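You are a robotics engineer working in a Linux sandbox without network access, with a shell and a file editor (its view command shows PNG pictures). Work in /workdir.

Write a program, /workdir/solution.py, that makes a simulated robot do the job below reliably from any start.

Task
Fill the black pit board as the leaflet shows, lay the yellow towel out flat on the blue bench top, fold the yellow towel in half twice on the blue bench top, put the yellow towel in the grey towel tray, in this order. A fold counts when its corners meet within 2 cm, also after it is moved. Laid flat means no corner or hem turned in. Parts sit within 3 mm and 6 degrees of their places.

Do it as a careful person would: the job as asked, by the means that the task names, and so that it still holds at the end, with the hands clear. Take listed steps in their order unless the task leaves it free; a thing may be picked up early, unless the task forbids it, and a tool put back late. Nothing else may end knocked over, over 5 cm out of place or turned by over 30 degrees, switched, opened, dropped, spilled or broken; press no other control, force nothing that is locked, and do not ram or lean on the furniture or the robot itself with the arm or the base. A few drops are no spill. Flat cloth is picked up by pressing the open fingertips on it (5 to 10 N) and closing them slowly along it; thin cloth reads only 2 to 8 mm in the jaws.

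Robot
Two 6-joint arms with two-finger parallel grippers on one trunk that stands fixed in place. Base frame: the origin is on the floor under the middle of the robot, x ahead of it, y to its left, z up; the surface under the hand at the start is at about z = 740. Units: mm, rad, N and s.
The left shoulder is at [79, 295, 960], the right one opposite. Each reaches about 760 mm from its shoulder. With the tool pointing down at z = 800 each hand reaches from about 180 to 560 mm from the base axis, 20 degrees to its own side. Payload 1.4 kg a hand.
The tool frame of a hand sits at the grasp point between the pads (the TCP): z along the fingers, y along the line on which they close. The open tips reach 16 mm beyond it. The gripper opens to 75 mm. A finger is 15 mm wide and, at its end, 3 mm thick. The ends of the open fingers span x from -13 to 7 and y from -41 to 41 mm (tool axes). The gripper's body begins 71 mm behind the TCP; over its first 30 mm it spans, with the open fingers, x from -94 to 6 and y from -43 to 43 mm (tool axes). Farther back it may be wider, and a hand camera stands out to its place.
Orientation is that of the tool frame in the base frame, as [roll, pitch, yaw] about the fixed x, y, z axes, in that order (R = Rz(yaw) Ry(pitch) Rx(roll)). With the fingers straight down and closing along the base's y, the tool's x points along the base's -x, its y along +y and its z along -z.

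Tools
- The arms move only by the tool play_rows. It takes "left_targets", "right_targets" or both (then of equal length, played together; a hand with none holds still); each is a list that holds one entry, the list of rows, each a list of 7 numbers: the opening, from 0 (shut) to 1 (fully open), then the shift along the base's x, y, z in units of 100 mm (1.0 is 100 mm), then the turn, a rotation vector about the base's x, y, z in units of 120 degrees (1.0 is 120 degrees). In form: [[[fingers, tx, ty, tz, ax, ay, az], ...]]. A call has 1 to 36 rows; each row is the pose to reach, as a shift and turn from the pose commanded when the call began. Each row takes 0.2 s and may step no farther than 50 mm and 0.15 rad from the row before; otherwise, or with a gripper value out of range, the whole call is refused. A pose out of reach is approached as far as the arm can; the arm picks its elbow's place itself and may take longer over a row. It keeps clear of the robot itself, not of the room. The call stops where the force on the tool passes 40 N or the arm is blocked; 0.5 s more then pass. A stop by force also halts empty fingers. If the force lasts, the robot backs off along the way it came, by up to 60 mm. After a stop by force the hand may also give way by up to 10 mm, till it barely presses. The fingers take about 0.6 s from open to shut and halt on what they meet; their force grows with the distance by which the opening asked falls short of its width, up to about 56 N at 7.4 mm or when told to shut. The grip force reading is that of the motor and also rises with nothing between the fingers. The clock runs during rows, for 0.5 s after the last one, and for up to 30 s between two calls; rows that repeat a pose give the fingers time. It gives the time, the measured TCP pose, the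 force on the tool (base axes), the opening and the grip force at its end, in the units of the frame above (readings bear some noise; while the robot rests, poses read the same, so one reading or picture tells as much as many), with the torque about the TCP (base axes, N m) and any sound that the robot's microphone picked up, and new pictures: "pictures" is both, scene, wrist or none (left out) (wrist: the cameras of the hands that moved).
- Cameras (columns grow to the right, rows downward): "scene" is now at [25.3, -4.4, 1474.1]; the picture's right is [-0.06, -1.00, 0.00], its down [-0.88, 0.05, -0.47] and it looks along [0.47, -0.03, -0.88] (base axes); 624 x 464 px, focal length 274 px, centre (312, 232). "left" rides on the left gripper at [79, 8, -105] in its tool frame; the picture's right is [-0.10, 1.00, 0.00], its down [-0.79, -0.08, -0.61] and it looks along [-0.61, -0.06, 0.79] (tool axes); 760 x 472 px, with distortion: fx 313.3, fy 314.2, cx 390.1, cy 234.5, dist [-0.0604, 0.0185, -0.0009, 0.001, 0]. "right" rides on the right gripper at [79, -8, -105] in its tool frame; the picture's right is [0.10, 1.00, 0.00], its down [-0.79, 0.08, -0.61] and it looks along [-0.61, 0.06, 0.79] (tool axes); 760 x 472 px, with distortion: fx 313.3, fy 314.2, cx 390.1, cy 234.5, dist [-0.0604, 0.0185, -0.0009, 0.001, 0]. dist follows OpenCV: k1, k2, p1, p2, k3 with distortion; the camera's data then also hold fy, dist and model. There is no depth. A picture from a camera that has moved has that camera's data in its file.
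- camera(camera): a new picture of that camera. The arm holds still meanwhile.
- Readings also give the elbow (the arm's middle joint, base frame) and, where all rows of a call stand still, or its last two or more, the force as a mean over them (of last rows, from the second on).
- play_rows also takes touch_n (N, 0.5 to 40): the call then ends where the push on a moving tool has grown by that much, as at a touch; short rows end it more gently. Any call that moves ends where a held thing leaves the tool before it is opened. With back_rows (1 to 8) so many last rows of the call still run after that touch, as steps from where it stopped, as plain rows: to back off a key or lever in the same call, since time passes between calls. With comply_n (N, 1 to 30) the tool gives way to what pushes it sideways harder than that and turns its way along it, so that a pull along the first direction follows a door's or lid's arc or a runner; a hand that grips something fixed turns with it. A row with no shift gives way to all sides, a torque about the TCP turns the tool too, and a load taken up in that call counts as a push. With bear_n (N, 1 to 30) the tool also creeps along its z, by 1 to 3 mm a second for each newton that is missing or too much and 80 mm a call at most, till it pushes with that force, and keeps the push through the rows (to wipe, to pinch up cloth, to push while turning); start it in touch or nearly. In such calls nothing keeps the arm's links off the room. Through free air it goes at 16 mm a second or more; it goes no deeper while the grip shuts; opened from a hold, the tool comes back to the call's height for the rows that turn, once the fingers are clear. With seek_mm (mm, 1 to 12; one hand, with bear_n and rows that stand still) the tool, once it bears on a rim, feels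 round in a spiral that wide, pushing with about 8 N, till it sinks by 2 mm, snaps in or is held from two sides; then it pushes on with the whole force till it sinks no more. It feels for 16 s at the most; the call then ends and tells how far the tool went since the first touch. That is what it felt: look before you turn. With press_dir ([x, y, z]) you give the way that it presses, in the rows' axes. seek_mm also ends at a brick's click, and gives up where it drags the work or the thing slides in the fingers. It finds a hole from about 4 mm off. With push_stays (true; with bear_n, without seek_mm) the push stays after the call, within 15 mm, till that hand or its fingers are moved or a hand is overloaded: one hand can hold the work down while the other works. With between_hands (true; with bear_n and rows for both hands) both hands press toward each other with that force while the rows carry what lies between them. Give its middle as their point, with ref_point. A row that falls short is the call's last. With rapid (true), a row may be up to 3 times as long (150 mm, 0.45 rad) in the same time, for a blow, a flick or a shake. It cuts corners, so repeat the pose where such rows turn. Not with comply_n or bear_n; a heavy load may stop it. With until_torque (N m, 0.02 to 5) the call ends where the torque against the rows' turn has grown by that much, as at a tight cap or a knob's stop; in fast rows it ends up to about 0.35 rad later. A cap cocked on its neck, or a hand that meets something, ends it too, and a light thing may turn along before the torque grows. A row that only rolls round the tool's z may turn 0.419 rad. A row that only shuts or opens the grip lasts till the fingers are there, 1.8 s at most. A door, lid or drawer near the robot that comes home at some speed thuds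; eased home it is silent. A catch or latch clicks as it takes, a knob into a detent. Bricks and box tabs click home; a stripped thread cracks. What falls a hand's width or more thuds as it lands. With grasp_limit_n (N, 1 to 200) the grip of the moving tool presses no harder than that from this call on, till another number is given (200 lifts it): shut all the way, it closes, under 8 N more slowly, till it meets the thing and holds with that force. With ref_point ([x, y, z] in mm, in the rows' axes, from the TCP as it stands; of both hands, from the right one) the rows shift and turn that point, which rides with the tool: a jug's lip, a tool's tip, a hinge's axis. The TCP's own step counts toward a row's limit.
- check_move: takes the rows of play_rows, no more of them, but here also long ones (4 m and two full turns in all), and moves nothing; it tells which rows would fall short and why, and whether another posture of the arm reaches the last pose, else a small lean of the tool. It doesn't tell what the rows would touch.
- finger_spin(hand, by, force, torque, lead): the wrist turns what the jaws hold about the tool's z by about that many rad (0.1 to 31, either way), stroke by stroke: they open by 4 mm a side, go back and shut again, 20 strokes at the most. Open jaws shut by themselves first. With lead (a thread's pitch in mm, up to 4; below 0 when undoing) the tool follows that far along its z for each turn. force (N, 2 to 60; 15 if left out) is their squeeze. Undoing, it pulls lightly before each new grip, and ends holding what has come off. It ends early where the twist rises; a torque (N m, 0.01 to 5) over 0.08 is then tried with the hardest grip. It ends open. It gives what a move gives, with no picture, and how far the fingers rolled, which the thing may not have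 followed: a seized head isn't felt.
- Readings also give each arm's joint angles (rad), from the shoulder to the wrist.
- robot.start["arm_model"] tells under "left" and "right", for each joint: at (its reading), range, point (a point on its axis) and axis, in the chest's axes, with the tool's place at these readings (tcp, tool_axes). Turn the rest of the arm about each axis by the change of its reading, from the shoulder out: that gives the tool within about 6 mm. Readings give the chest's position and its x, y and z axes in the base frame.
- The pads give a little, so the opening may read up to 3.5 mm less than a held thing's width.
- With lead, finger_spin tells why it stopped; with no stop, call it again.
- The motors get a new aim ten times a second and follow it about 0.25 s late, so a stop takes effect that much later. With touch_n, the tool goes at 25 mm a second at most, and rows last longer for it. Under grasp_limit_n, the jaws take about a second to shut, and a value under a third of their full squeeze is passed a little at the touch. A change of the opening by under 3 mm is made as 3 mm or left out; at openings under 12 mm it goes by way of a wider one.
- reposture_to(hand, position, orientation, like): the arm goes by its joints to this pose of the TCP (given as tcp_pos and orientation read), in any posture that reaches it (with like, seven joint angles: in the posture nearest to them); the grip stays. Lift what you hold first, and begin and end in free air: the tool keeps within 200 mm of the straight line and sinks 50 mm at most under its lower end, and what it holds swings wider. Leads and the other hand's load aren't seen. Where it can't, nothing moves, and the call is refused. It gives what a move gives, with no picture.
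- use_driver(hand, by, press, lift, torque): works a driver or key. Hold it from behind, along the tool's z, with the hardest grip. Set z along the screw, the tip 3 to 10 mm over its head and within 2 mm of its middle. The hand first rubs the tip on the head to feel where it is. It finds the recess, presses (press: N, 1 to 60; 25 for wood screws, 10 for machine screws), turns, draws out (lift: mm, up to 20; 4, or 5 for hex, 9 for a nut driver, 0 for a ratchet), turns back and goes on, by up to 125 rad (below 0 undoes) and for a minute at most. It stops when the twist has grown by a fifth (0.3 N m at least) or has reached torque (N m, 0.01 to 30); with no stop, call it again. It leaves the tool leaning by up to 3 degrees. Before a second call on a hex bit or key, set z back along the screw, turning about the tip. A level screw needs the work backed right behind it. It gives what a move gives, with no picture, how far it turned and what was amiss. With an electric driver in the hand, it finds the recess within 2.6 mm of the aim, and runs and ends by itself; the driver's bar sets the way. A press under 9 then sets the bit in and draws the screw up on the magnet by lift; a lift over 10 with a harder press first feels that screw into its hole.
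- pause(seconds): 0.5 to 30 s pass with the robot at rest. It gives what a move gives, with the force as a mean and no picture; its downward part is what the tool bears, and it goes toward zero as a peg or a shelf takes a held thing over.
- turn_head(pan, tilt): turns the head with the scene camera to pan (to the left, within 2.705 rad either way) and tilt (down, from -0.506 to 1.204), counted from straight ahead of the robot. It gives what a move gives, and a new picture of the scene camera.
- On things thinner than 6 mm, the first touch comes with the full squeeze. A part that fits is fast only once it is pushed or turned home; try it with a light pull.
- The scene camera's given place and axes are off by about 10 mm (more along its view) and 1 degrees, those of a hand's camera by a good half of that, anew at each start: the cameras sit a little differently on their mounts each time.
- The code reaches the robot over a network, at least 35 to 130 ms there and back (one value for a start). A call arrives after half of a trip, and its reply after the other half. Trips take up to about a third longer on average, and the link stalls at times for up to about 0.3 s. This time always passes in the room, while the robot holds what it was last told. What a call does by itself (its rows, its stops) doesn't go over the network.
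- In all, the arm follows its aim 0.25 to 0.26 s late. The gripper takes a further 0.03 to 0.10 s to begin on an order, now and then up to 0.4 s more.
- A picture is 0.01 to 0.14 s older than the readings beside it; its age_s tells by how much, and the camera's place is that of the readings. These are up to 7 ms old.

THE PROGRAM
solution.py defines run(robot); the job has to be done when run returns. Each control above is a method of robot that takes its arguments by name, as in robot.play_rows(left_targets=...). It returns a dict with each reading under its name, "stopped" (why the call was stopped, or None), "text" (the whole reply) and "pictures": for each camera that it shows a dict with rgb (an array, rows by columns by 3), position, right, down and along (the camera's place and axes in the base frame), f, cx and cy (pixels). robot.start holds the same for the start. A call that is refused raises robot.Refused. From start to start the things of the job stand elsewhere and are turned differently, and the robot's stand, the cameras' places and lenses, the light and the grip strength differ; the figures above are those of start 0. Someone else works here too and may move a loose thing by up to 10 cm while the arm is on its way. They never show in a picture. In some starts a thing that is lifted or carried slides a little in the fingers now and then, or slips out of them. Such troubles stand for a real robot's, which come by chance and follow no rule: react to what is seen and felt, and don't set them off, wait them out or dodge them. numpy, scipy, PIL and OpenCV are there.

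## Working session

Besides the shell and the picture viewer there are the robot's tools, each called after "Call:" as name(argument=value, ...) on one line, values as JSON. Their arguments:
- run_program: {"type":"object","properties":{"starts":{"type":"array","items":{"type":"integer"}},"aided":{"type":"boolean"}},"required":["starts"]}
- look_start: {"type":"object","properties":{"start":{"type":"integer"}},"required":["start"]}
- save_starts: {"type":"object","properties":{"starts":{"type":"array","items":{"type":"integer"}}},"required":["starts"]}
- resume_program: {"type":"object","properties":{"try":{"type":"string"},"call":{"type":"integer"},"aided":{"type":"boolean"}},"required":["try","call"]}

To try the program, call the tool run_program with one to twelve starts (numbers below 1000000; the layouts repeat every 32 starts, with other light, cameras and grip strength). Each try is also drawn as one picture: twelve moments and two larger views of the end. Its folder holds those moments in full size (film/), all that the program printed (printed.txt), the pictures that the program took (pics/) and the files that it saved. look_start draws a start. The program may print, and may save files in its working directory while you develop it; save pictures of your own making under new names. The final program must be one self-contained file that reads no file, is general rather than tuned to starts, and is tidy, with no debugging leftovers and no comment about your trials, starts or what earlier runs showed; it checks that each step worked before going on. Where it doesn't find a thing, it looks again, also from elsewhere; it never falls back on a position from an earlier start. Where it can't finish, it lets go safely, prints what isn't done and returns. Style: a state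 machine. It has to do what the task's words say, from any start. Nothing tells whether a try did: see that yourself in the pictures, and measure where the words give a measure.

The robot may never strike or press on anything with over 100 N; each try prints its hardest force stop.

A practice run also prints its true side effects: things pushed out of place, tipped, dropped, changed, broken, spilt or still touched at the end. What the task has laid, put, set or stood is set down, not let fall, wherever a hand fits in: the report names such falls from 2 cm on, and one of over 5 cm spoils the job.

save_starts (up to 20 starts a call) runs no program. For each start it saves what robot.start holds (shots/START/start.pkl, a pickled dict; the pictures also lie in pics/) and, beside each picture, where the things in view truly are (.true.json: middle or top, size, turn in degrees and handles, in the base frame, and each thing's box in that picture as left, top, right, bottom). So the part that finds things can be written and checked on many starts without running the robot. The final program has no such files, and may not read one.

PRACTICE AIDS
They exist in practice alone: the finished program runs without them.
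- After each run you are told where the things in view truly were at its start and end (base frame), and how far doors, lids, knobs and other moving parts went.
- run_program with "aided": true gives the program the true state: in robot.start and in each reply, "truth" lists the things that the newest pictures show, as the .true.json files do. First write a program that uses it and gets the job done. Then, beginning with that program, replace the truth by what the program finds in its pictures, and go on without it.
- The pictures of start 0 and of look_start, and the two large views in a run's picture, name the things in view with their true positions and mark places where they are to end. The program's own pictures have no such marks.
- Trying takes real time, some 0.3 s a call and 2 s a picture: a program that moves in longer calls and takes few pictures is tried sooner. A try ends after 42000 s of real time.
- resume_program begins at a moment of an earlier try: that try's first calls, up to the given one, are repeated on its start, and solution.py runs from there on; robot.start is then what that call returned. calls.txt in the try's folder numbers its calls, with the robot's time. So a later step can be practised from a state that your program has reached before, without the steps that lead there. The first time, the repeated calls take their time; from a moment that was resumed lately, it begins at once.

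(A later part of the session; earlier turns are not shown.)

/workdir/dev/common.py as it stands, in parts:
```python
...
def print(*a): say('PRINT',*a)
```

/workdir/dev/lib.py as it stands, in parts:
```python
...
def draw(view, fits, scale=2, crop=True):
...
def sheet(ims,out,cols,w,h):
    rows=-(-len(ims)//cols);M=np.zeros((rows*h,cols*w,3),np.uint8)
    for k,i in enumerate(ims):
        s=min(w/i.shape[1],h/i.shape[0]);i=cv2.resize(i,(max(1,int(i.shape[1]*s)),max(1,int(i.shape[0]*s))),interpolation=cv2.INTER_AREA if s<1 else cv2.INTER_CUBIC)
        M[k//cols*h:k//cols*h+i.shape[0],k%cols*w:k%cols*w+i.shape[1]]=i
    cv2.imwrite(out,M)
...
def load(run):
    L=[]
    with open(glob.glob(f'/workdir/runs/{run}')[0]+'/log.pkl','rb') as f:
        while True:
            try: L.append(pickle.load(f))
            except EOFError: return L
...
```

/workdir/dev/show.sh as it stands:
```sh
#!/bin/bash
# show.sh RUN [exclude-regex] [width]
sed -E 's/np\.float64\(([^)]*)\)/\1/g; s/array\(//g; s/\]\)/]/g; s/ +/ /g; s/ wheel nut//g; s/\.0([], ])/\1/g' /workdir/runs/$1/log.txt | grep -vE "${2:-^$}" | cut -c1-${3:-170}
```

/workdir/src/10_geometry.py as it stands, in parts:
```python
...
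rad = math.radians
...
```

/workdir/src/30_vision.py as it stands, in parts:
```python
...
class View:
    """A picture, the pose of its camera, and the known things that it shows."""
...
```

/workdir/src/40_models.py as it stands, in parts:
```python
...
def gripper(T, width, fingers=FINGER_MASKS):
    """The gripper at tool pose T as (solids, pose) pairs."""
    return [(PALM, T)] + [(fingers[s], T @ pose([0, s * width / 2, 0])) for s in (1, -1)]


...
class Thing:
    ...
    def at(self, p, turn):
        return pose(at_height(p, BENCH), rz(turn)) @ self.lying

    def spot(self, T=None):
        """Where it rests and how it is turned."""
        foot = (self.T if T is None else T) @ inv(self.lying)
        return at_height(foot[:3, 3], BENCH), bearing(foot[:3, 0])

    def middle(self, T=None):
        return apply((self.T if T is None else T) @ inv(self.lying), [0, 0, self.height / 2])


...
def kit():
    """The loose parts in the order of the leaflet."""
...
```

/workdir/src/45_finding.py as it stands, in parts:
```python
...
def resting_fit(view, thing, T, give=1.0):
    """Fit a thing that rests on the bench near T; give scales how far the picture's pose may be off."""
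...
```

View /workdir/tmp/a.png

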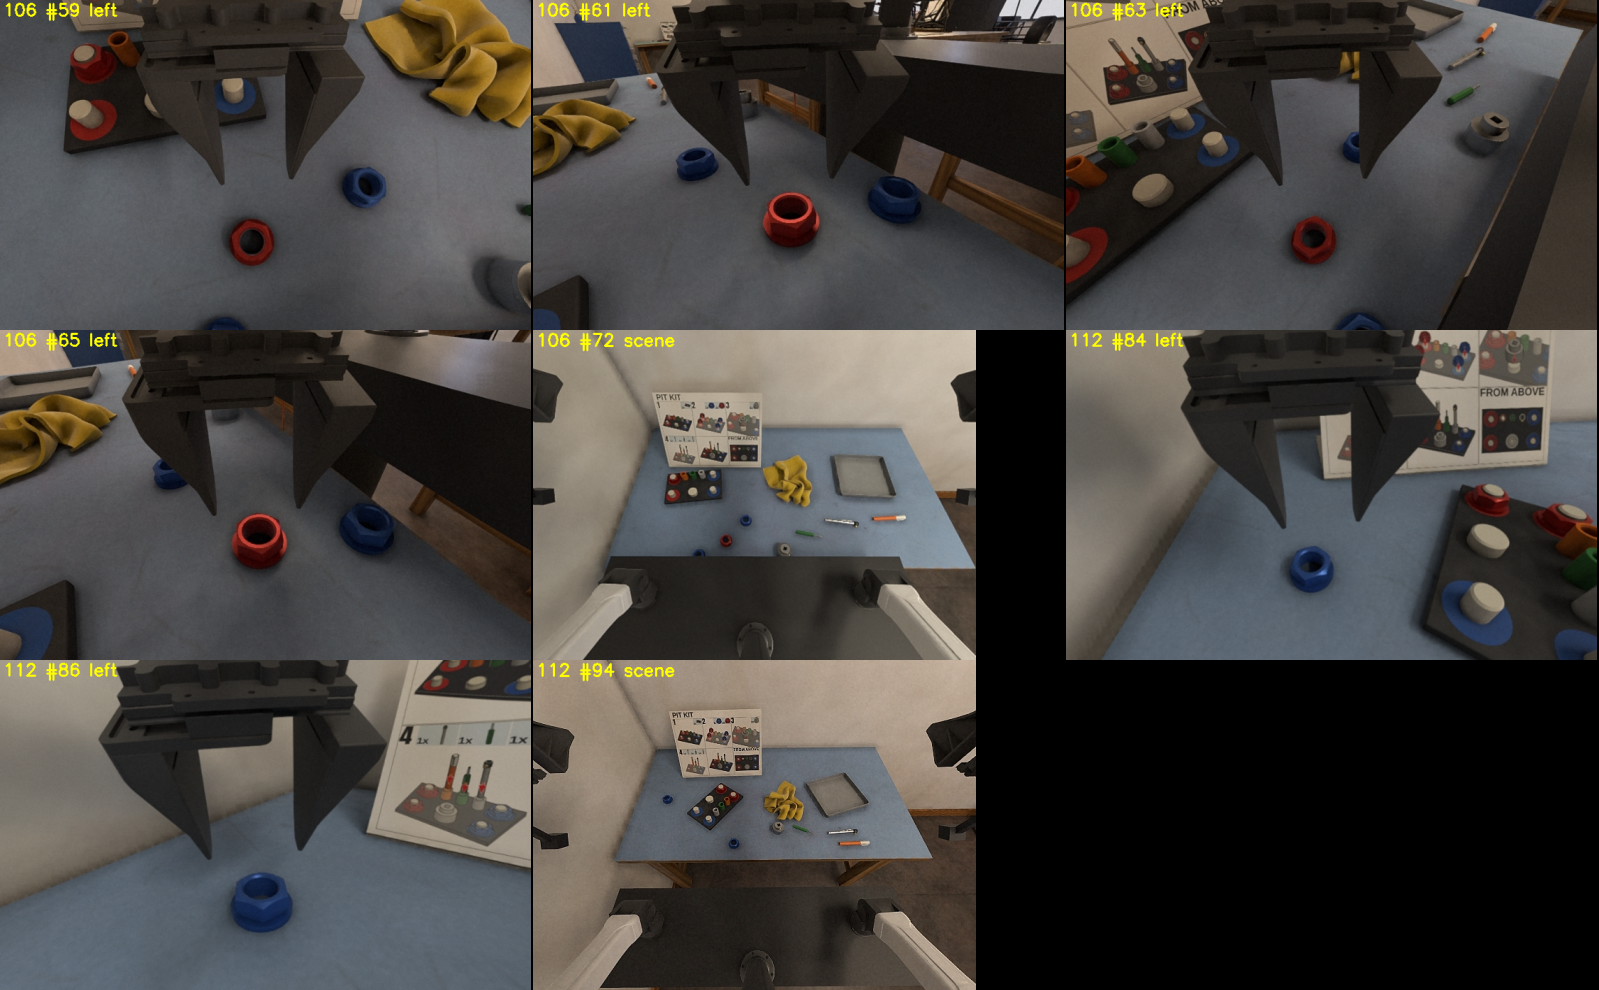

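```bash
cd /workdir; cat > tmp/tester.py <<'E'
exec(open('/workdir/dev/lib.py').read())
ims=[]
for run,lo,hi in (('014_start101',280,293),('014_start112',258,275)):
    L=load(run);part=kit()[7]
    for n,(c,k,r,st) in enumerate(L,1):
        if lo<=n<=hi and c=='camera' and 'right' in r['pictures']:
            s=st['right'];v=View(r['pictures']['right'],s['T']@s['mount'],gripper(s['T'],s['width']));t=[t for t in r['truth'] if 'tester' in t['name']][0]
            f=resting_fit(v,part,part.at(t['centre'],rad(t['yaw']+90)));print(n,s['T'][:3,3].round(),round(f.share,2),f.count,part.middle(f.T).round(),np.degrees(part.spot(f.T)[1]).round(1),t['centre'],t['yaw'])
            ims.append(draw(v,[f],crop=False))
sheet(ims[:9],'tmp/a.png',3,560,348)
E
python tmp/tester.py; dev/show.sh 014_start100 "zzz" 170 | sed -n '/pick l w31/,/hand_over TR/p'
```

```text
281 [ 389. -389.  860.] 0.39 46 [ 416. -407.  749.] -97.0 [412.0, -402.0, 747.0] -10.0
283 [ 415. -377.  801.] 0.33 41 [ 415. -409.  747.] -95.8 [412.0, -402.0, 747.0] -10.0
285 [ 385. -398.  856.] 0.6 71 [ 414. -403.  746.] 87.2 [412.0, -402.0, 747.0] -10.0
287 [ 416. -379.  800.] 0.3 46 [ 415. -407.  746.] 83.9 [412.0, -402.0, 747.0] -10.0
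289 [ 386. -400.  854.] 0.34 42 [ 415. -408.  748.] -95.5 [412.0, -402.0, 747.0] -10.0
291 [ 415. -378.  800.] 0.31 39 [ 414. -408.  747.] -95.9 [412.0, -402.0, 747.0] -10.0
293 [ 417. -440.  804.] 0.53 61 [ 414. -409.  747.] -93.9 [412.0, -402.0, 747.0] -10.0
259 [ 389. -370.  864.] 0.44 56 [ 405. -393.  749.] -89.1 [416.0, -380.0, 747.0] -2.0
261 [ 403. -353.  800.] 0.29 36 [ 407. -391.  749.] -88.0 [416.0, -380.0, 747.0] -2.0
263 [ 374. -369.  861.] 0.5 60 [ 406. -394.  749.] -89.6 [416.0, -380.0, 747.0] -2.0
265 [ 402. -356.  799.] 0.21 32 [ 404. -360.  747.] -90.2 [416.0, -380.0, 747.0] -2.0
267 [ 376. -372.  858.] 0.49 59 [ 405. -394.  750.] -89.6 [416.0, -380.0, 747.0] -2.0
269 [ 409. -419.  799.] 0.64 93 [ 403. -361.  749.] 92.6 [416.0, -380.0, 747.0] -2.0
271 [ 401. -353.  800.] 0.23 34 [ 404. -366.  747.] 90.9 [416.0, -380.0, 747.0] -2.0
273 [ 375. -369.  861.] 0.46 55 [ 406. -393.  749.] -89.2 [416.0, -380.0, 747.0] -2.0
275 [ 286. -337. 1002.] 0.66 44 [ 407. -393.  748.] -86.7 [416.0, -380.0, 747.0] -2.0
 568 158 #135 pick l w31.7 hold [10.7 0. 45.4] tilt -20.1
 592 163.1 #137 sight_seat (True, 'l w31.7 hold [11.2 0.2 44.6] tilt -20.4', [ 1.2, -43.3, 66.5])
 599 164.3 #139 sight_seat (True, 'l w31.7 hold [10.6 0.2 44.8] tilt -19.6', [ 0.8, -40.7, 38. ])
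 605 165.4 #141 sight_seat (True, 'l w31.7 hold [10.7 0.2 44.8] tilt -19.7', [ 1.8, -38.8, 38.7])
 611 166.4 #143 sight_seat (True, 'l w31.7 hold [10.6 0.2 44.9] tilt -19.7', [ 0. , -38.4, 38.7])
 629 169.9 #146 lower (12.6, [-2.4, -0.2, 8.4])
 656 175.6 #149 sight_seat (True, 'l w31.7 hold [14.9 0.2 43.1] tilt -26.8', [ -2.9, -40. , 71.5])
 665 177.2 #151 sight_seat (True, 'l w31.7 hold [15.3 0.3 42.8] tilt -27.3', [ -1.6, -42.4, 41.4])
 671 178.2 #153 sight_seat (True, 'l w31.7 hold [15.1 0.3 43. ] tilt -27.2', [ 0.6, -37.4, 39.8])
 685 181.3 #156 lower (-0.1, [-2.5, 0.3, -1.6])
 695 183.7 #159 seat ('socket', ([-0. , 0.9, 21. ], 0, [593, 250, 763], -104.0), 0.93, [('red', None), ('red', 0.86), ('blu', 0.71), ('blu', None), ('soc', 1.0)]
 706 187.4 #161 inspect ('valve tool', [ 278., -230., 748.], [281, -227, 746]
 731 196.2 #168 pick r w11.9 hold [-14.3 0. 14.7] tilt 80.7
 835 219.4 #183 hand_over l w11.9 hold [30.2 -0. 48.5] tilt -39.9
 852 223.1 #185 sight_seat (True, 'l w11.9 hold [36.2 0. 43.6] tilt -45.3', [ 1.6, 33.8, 86. ])
 860 224.7 #187 sight_seat (True, 'l w11.9 hold [35.3 -0. 44.4] tilt -44.6', [ 0.1, 41.7, 54.2])
 869 226.9 #189 lower (31, [-4.7, 0.8, 5.9])
 883 229.9 #192 sight_seat (True, 'l w11.9 hold [36.8 0.2 41.8] tilt -48.2', [ 1. , 41.1, 92.3])
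 890 231.4 #194 sight_seat (True, 'l w11.9 hold [36.7 0.2 42.2] tilt -47.6', [ 0.6, 41.4, 60.9])
 895 232.4 #196 sight_seat (True, 'l w11.9 hold [36.1 0.2 43.7] tilt -46.6', [-0.9, 43.8, 54.9])
 900 233.4 #198 sight_seat (True, 'l w11.9 hold [33.9 -0. 44.9] tilt -44.6', [ 0.1, 43.9, 51. ])
 905 234.4 #200 sight_seat (True, 'l w11.9 hold [33.4 -0.1 45.5] tilt -43.7', [ 1.3, 41.8, 51. ])
 910 235.3 #202 sight_seat (True, 'l w11.9 hold [32.8 -0.2 45.5] tilt -42.8', [-0.7, 43.7, 50.1])
 948 241.8 #209 lower (1.2, [-2.9, 0.1, 3.5])
 967 244.2 #212 seat ('valve tool', ([ 0.8, 0.4, 46. ], 0, [594, 250, 763], -104.0), 0.88, [('red', 0.97), ('red', 0.87), ('blu', None), ('blu', 0.91), ('soc', 0.99), ('v
 976 246.4 #214 inspect ('paint marker', [ 313., -464., 748.], [319, -450, 747]
1002 255.3 #221 pick r w13.7 hold [26.7 0. 6.8] tilt -99.4
1032 262.5 #224 hand_over TROUBLE there is no clear way for the arm
```

View /workdir/tmp/a.png

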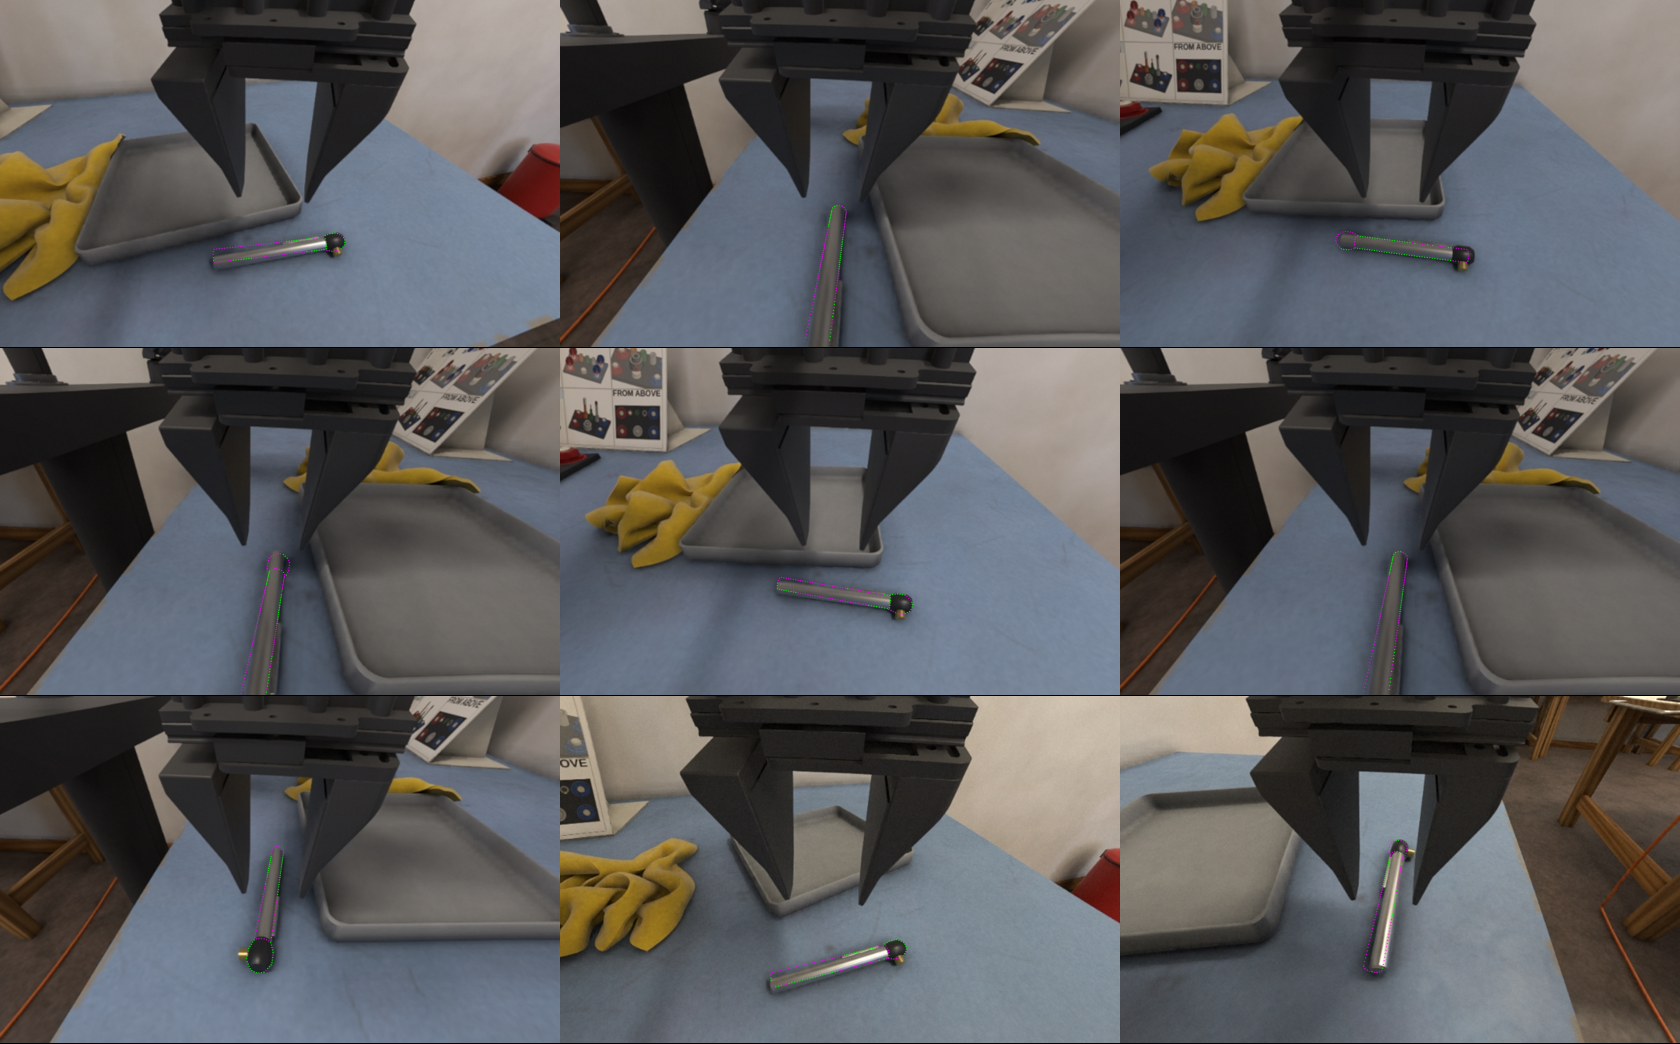

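```bash
cd /workdir; ls; wc -l src/* dev/*; cat dev/build.sh; ls runs
```

```text
dev
pics
runs
shots
solution.py
src
start0
tmp
   106 src/10_geometry.py
    43 src/20_kinematics.py
   254 src/30_vision.py
   155 src/40_models.py
   222 src/45_finding.py
   232 src/50_arms.py
   217 src/60_moving.py
   382 src/70_parts.py
   114 src/90_job.py
     9 dev/build.sh
    38 dev/common.py
    23 dev/ex1.py
    26 dev/ex2.py
    23 dev/ex3.py
     6 dev/ex4.py
    40 dev/ex5.py
    66 dev/ex6.py
    79 dev/ex7.py
    20 dev/ex8.py
    11 dev/ex9.py
    34 dev/fake.py
    15 dev/hook.py
    78 dev/kin0.py
    53 dev/lib.py
    56 dev/mock.py
    12 dev/mont.py
     9 dev/pics.py
     3 dev/show.sh
    13 dev/story.py
     5 dev/sub.py
  2344 total
#!/bin/bash
# build.sh [dev files...] : concatenates src (+ dev additions) into solution.py
cd /workdir
python - "$@" <<'P'
import glob,sys
parts=[open(f).read().strip('\n') for f in sorted(glob.glob('src/[0-9]*.py'))+sys.argv[1:]]
open('solution.py','w').write('\n\n\n'.join(parts)+'\n')
compile(open('solution.py').read(),'solution.py','exec')
P
002_start1
004_start1
005_start17
005_start2
005_start26
006_start0
007_start0
007_start1
007_start10
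007_start13
007_start17
007_start20
007_start26
007_start29
007_start30
007_start6
007_start7
007_start9
008_start1
008_start2
008_start30
009_start1
009_start2
010_start1
010_start10
010_start33
010_start43
011_start1
011_start129
011_start161
011_start193
011_start225
011_start33
011_start65
011_start97
012_start10
013_start36
013_start43
013_start59
013_start69
013_start74
014_start100
014_start101
014_start106
014_start107
014_start112
014_start123
```

```bash
cd /workdir; cat src/10_geometry.py src/20_kinematics.py
```

```text
import collections
import copy
import itertools
import math

import cv2
import numpy as np
from scipy.optimize import least_squares
from scipy.sparse.csgraph import shortest_path
from scipy.spatial import ConvexHull
from scipy.spatial.distance import cdist
from scipy.spatial.transform import Rotation

BENCH = 740.0
BENCH_HALF = np.array([350.0, 650.0])
SIDE = {"left": 1, "right": -1}
OTHER = {"left": "right", "right": "left"}
UP = np.array([0.0, 0.0, 1.0])
rad = math.radians
norm = np.linalg.norm
inv = np.linalg.inv


class Trouble(Exception):
    """A step has not worked; the state machine decides what follows."""


# ---------------------------------------------------------------- geometry


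def rx(a):
    c, s = math.cos(a), math.sin(a)
    return np.array([[1, 0, 0], [0, c, -s], [0, s, c]])


def ry(a):
    c, s = math.cos(a), math.sin(a)
    return np.array([[c, 0, s], [0, 1, 0], [-s, 0, c]])


def rz(a):
    c, s = math.cos(a), math.sin(a)
    return np.array([[c, -s, 0], [s, c, 0], [0, 0, 1]])


def rotm(vector):
    return cv2.Rodrigues(np.array(vector, float))[0]


def rotvec(R):
    return Rotation.from_matrix(R).as_rotvec()


def pose(p=(0, 0, 0), R=None):
    T = np.eye(4)
    T[:3, 3] = p
    if R is not None:
        T[:3, :3] = R
    return T


def apply(T, points):
    return np.asarray(points, float) @ T[:3, :3].T + T[:3, 3]


def shifted(T, by):
    return pose(T[:3, 3] + by, T[:3, :3])


def nudged(T, d):
    """T after a small shift d[:3] and turn d[3:], both in its own axes."""
    return T @ pose(d[:3], rotm(d[3:]))


def offset(A, B):
    """The d for which nudged(A, d) is B."""
    E = inv(A) @ B
    return np.r_[E[:3, 3], rotvec(E[:3, :3])]


def unit(v):
    v = np.asarray(v, float)
    return v / np.maximum(norm(v, axis=-1, keepdims=True), 1e-9)


def wrap(angle, period=2 * math.pi):
    return (angle + period / 2) % period - period / 2


def bearing(v):
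    return math.atan2(v[1], v[0])


def level(angle):
    return np.array([math.cos(angle), math.sin(angle), 0.0])


def at_height(p, z):
    return np.array([p[0], p[1], z], float)


def tool(p, heading, lean=0.0):
    """Tool pose with a level closing line; the fingers lean along heading, away from the camera."""
    return pose(p, rz(heading) @ ry(math.pi - lean))


# ---------------------------------------------------------------- arm kinematics

UPPER_ARM, FOREARM, BEND = 264.0, math.hypot(60, 245), math.atan2(60, 245)
LINKS = np.array([[20, 0, 0], [0, 0, 264], [-60, 0, 245], [0, 0, 74.1], [0, 0, 0], [44, 0, 166.3]], float)
LOWEST = np.array([-1.9, -1.536, 0.3, -1.536, -1.536, -2.059])
HIGHEST = np.array([1.9, 2.059, 3.054, 1.536, 1.536, 2.059])


def shoulder(hand):
    return np.array([60.0, 300.0 * SIDE[hand], 960.0])


def frames(hand, angles):
    """The frame at the end of each link; the last is the tool's."""
    T, result = pose(shoulder(hand)), []
    for turn, angle, link in zip((rz, ry, ry, ry, rx, rz), angles, LINKS):
        T = T @ pose(R=turn(angle)) @ pose(link)
        result.append(T)
    return result


def angles_for(hand, T):
    """Joint angles for a tool pose with the elbow up; the elbow is negative where it is too far."""
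    wrist = apply(T, -LINKS[5]) - shoulder(hand)
    swing = bearing(wrist)
    M = rz(-swing) @ T[:3, :3]
    pitch = wrap(math.atan2(M[0, 2], M[2, 2]) - math.pi) + math.pi
    out = math.hypot(*wrist[:2]) - 20 - LINKS[3, 2] * math.sin(pitch)
    up = wrist[2] - LINKS[3, 2] * math.cos(pitch)
    cosine = (out**2 + up**2 - UPPER_ARM**2 - FOREARM**2) / (2 * UPPER_ARM * FOREARM)
    fold = math.acos(max(cosine, -1)) if cosine <= 1 else 0.0
    lift = math.atan2(out, up) - math.atan2(FOREARM * math.sin(fold), UPPER_ARM + FOREARM * math.cos(fold))
    elbow = fold + BEND if cosine <= 1 else 1 - cosine
    yaw = math.asin(min(1, max(-1, -M[1, 2])))
    return np.array([swing, lift, elbow, pitch - lift - fold - BEND, yaw, math.atan2(M[1, 0], M[1, 1])])


def weight_torques(angles):
    """The torque of the arm's own weight on the shoulder, the elbow and the wrist (N m)."""
    upper, fore, hand = np.cumsum(angles[1:4])
    wrist = (1.0 + 0.49 * math.cos(angles[4])) * math.sin(hand)
    elbow = wrist + 5.2 * math.sin(fore - BEND)
    return np.array([elbow + 8.5 * math.sin(upper), elbow, wrist])
```

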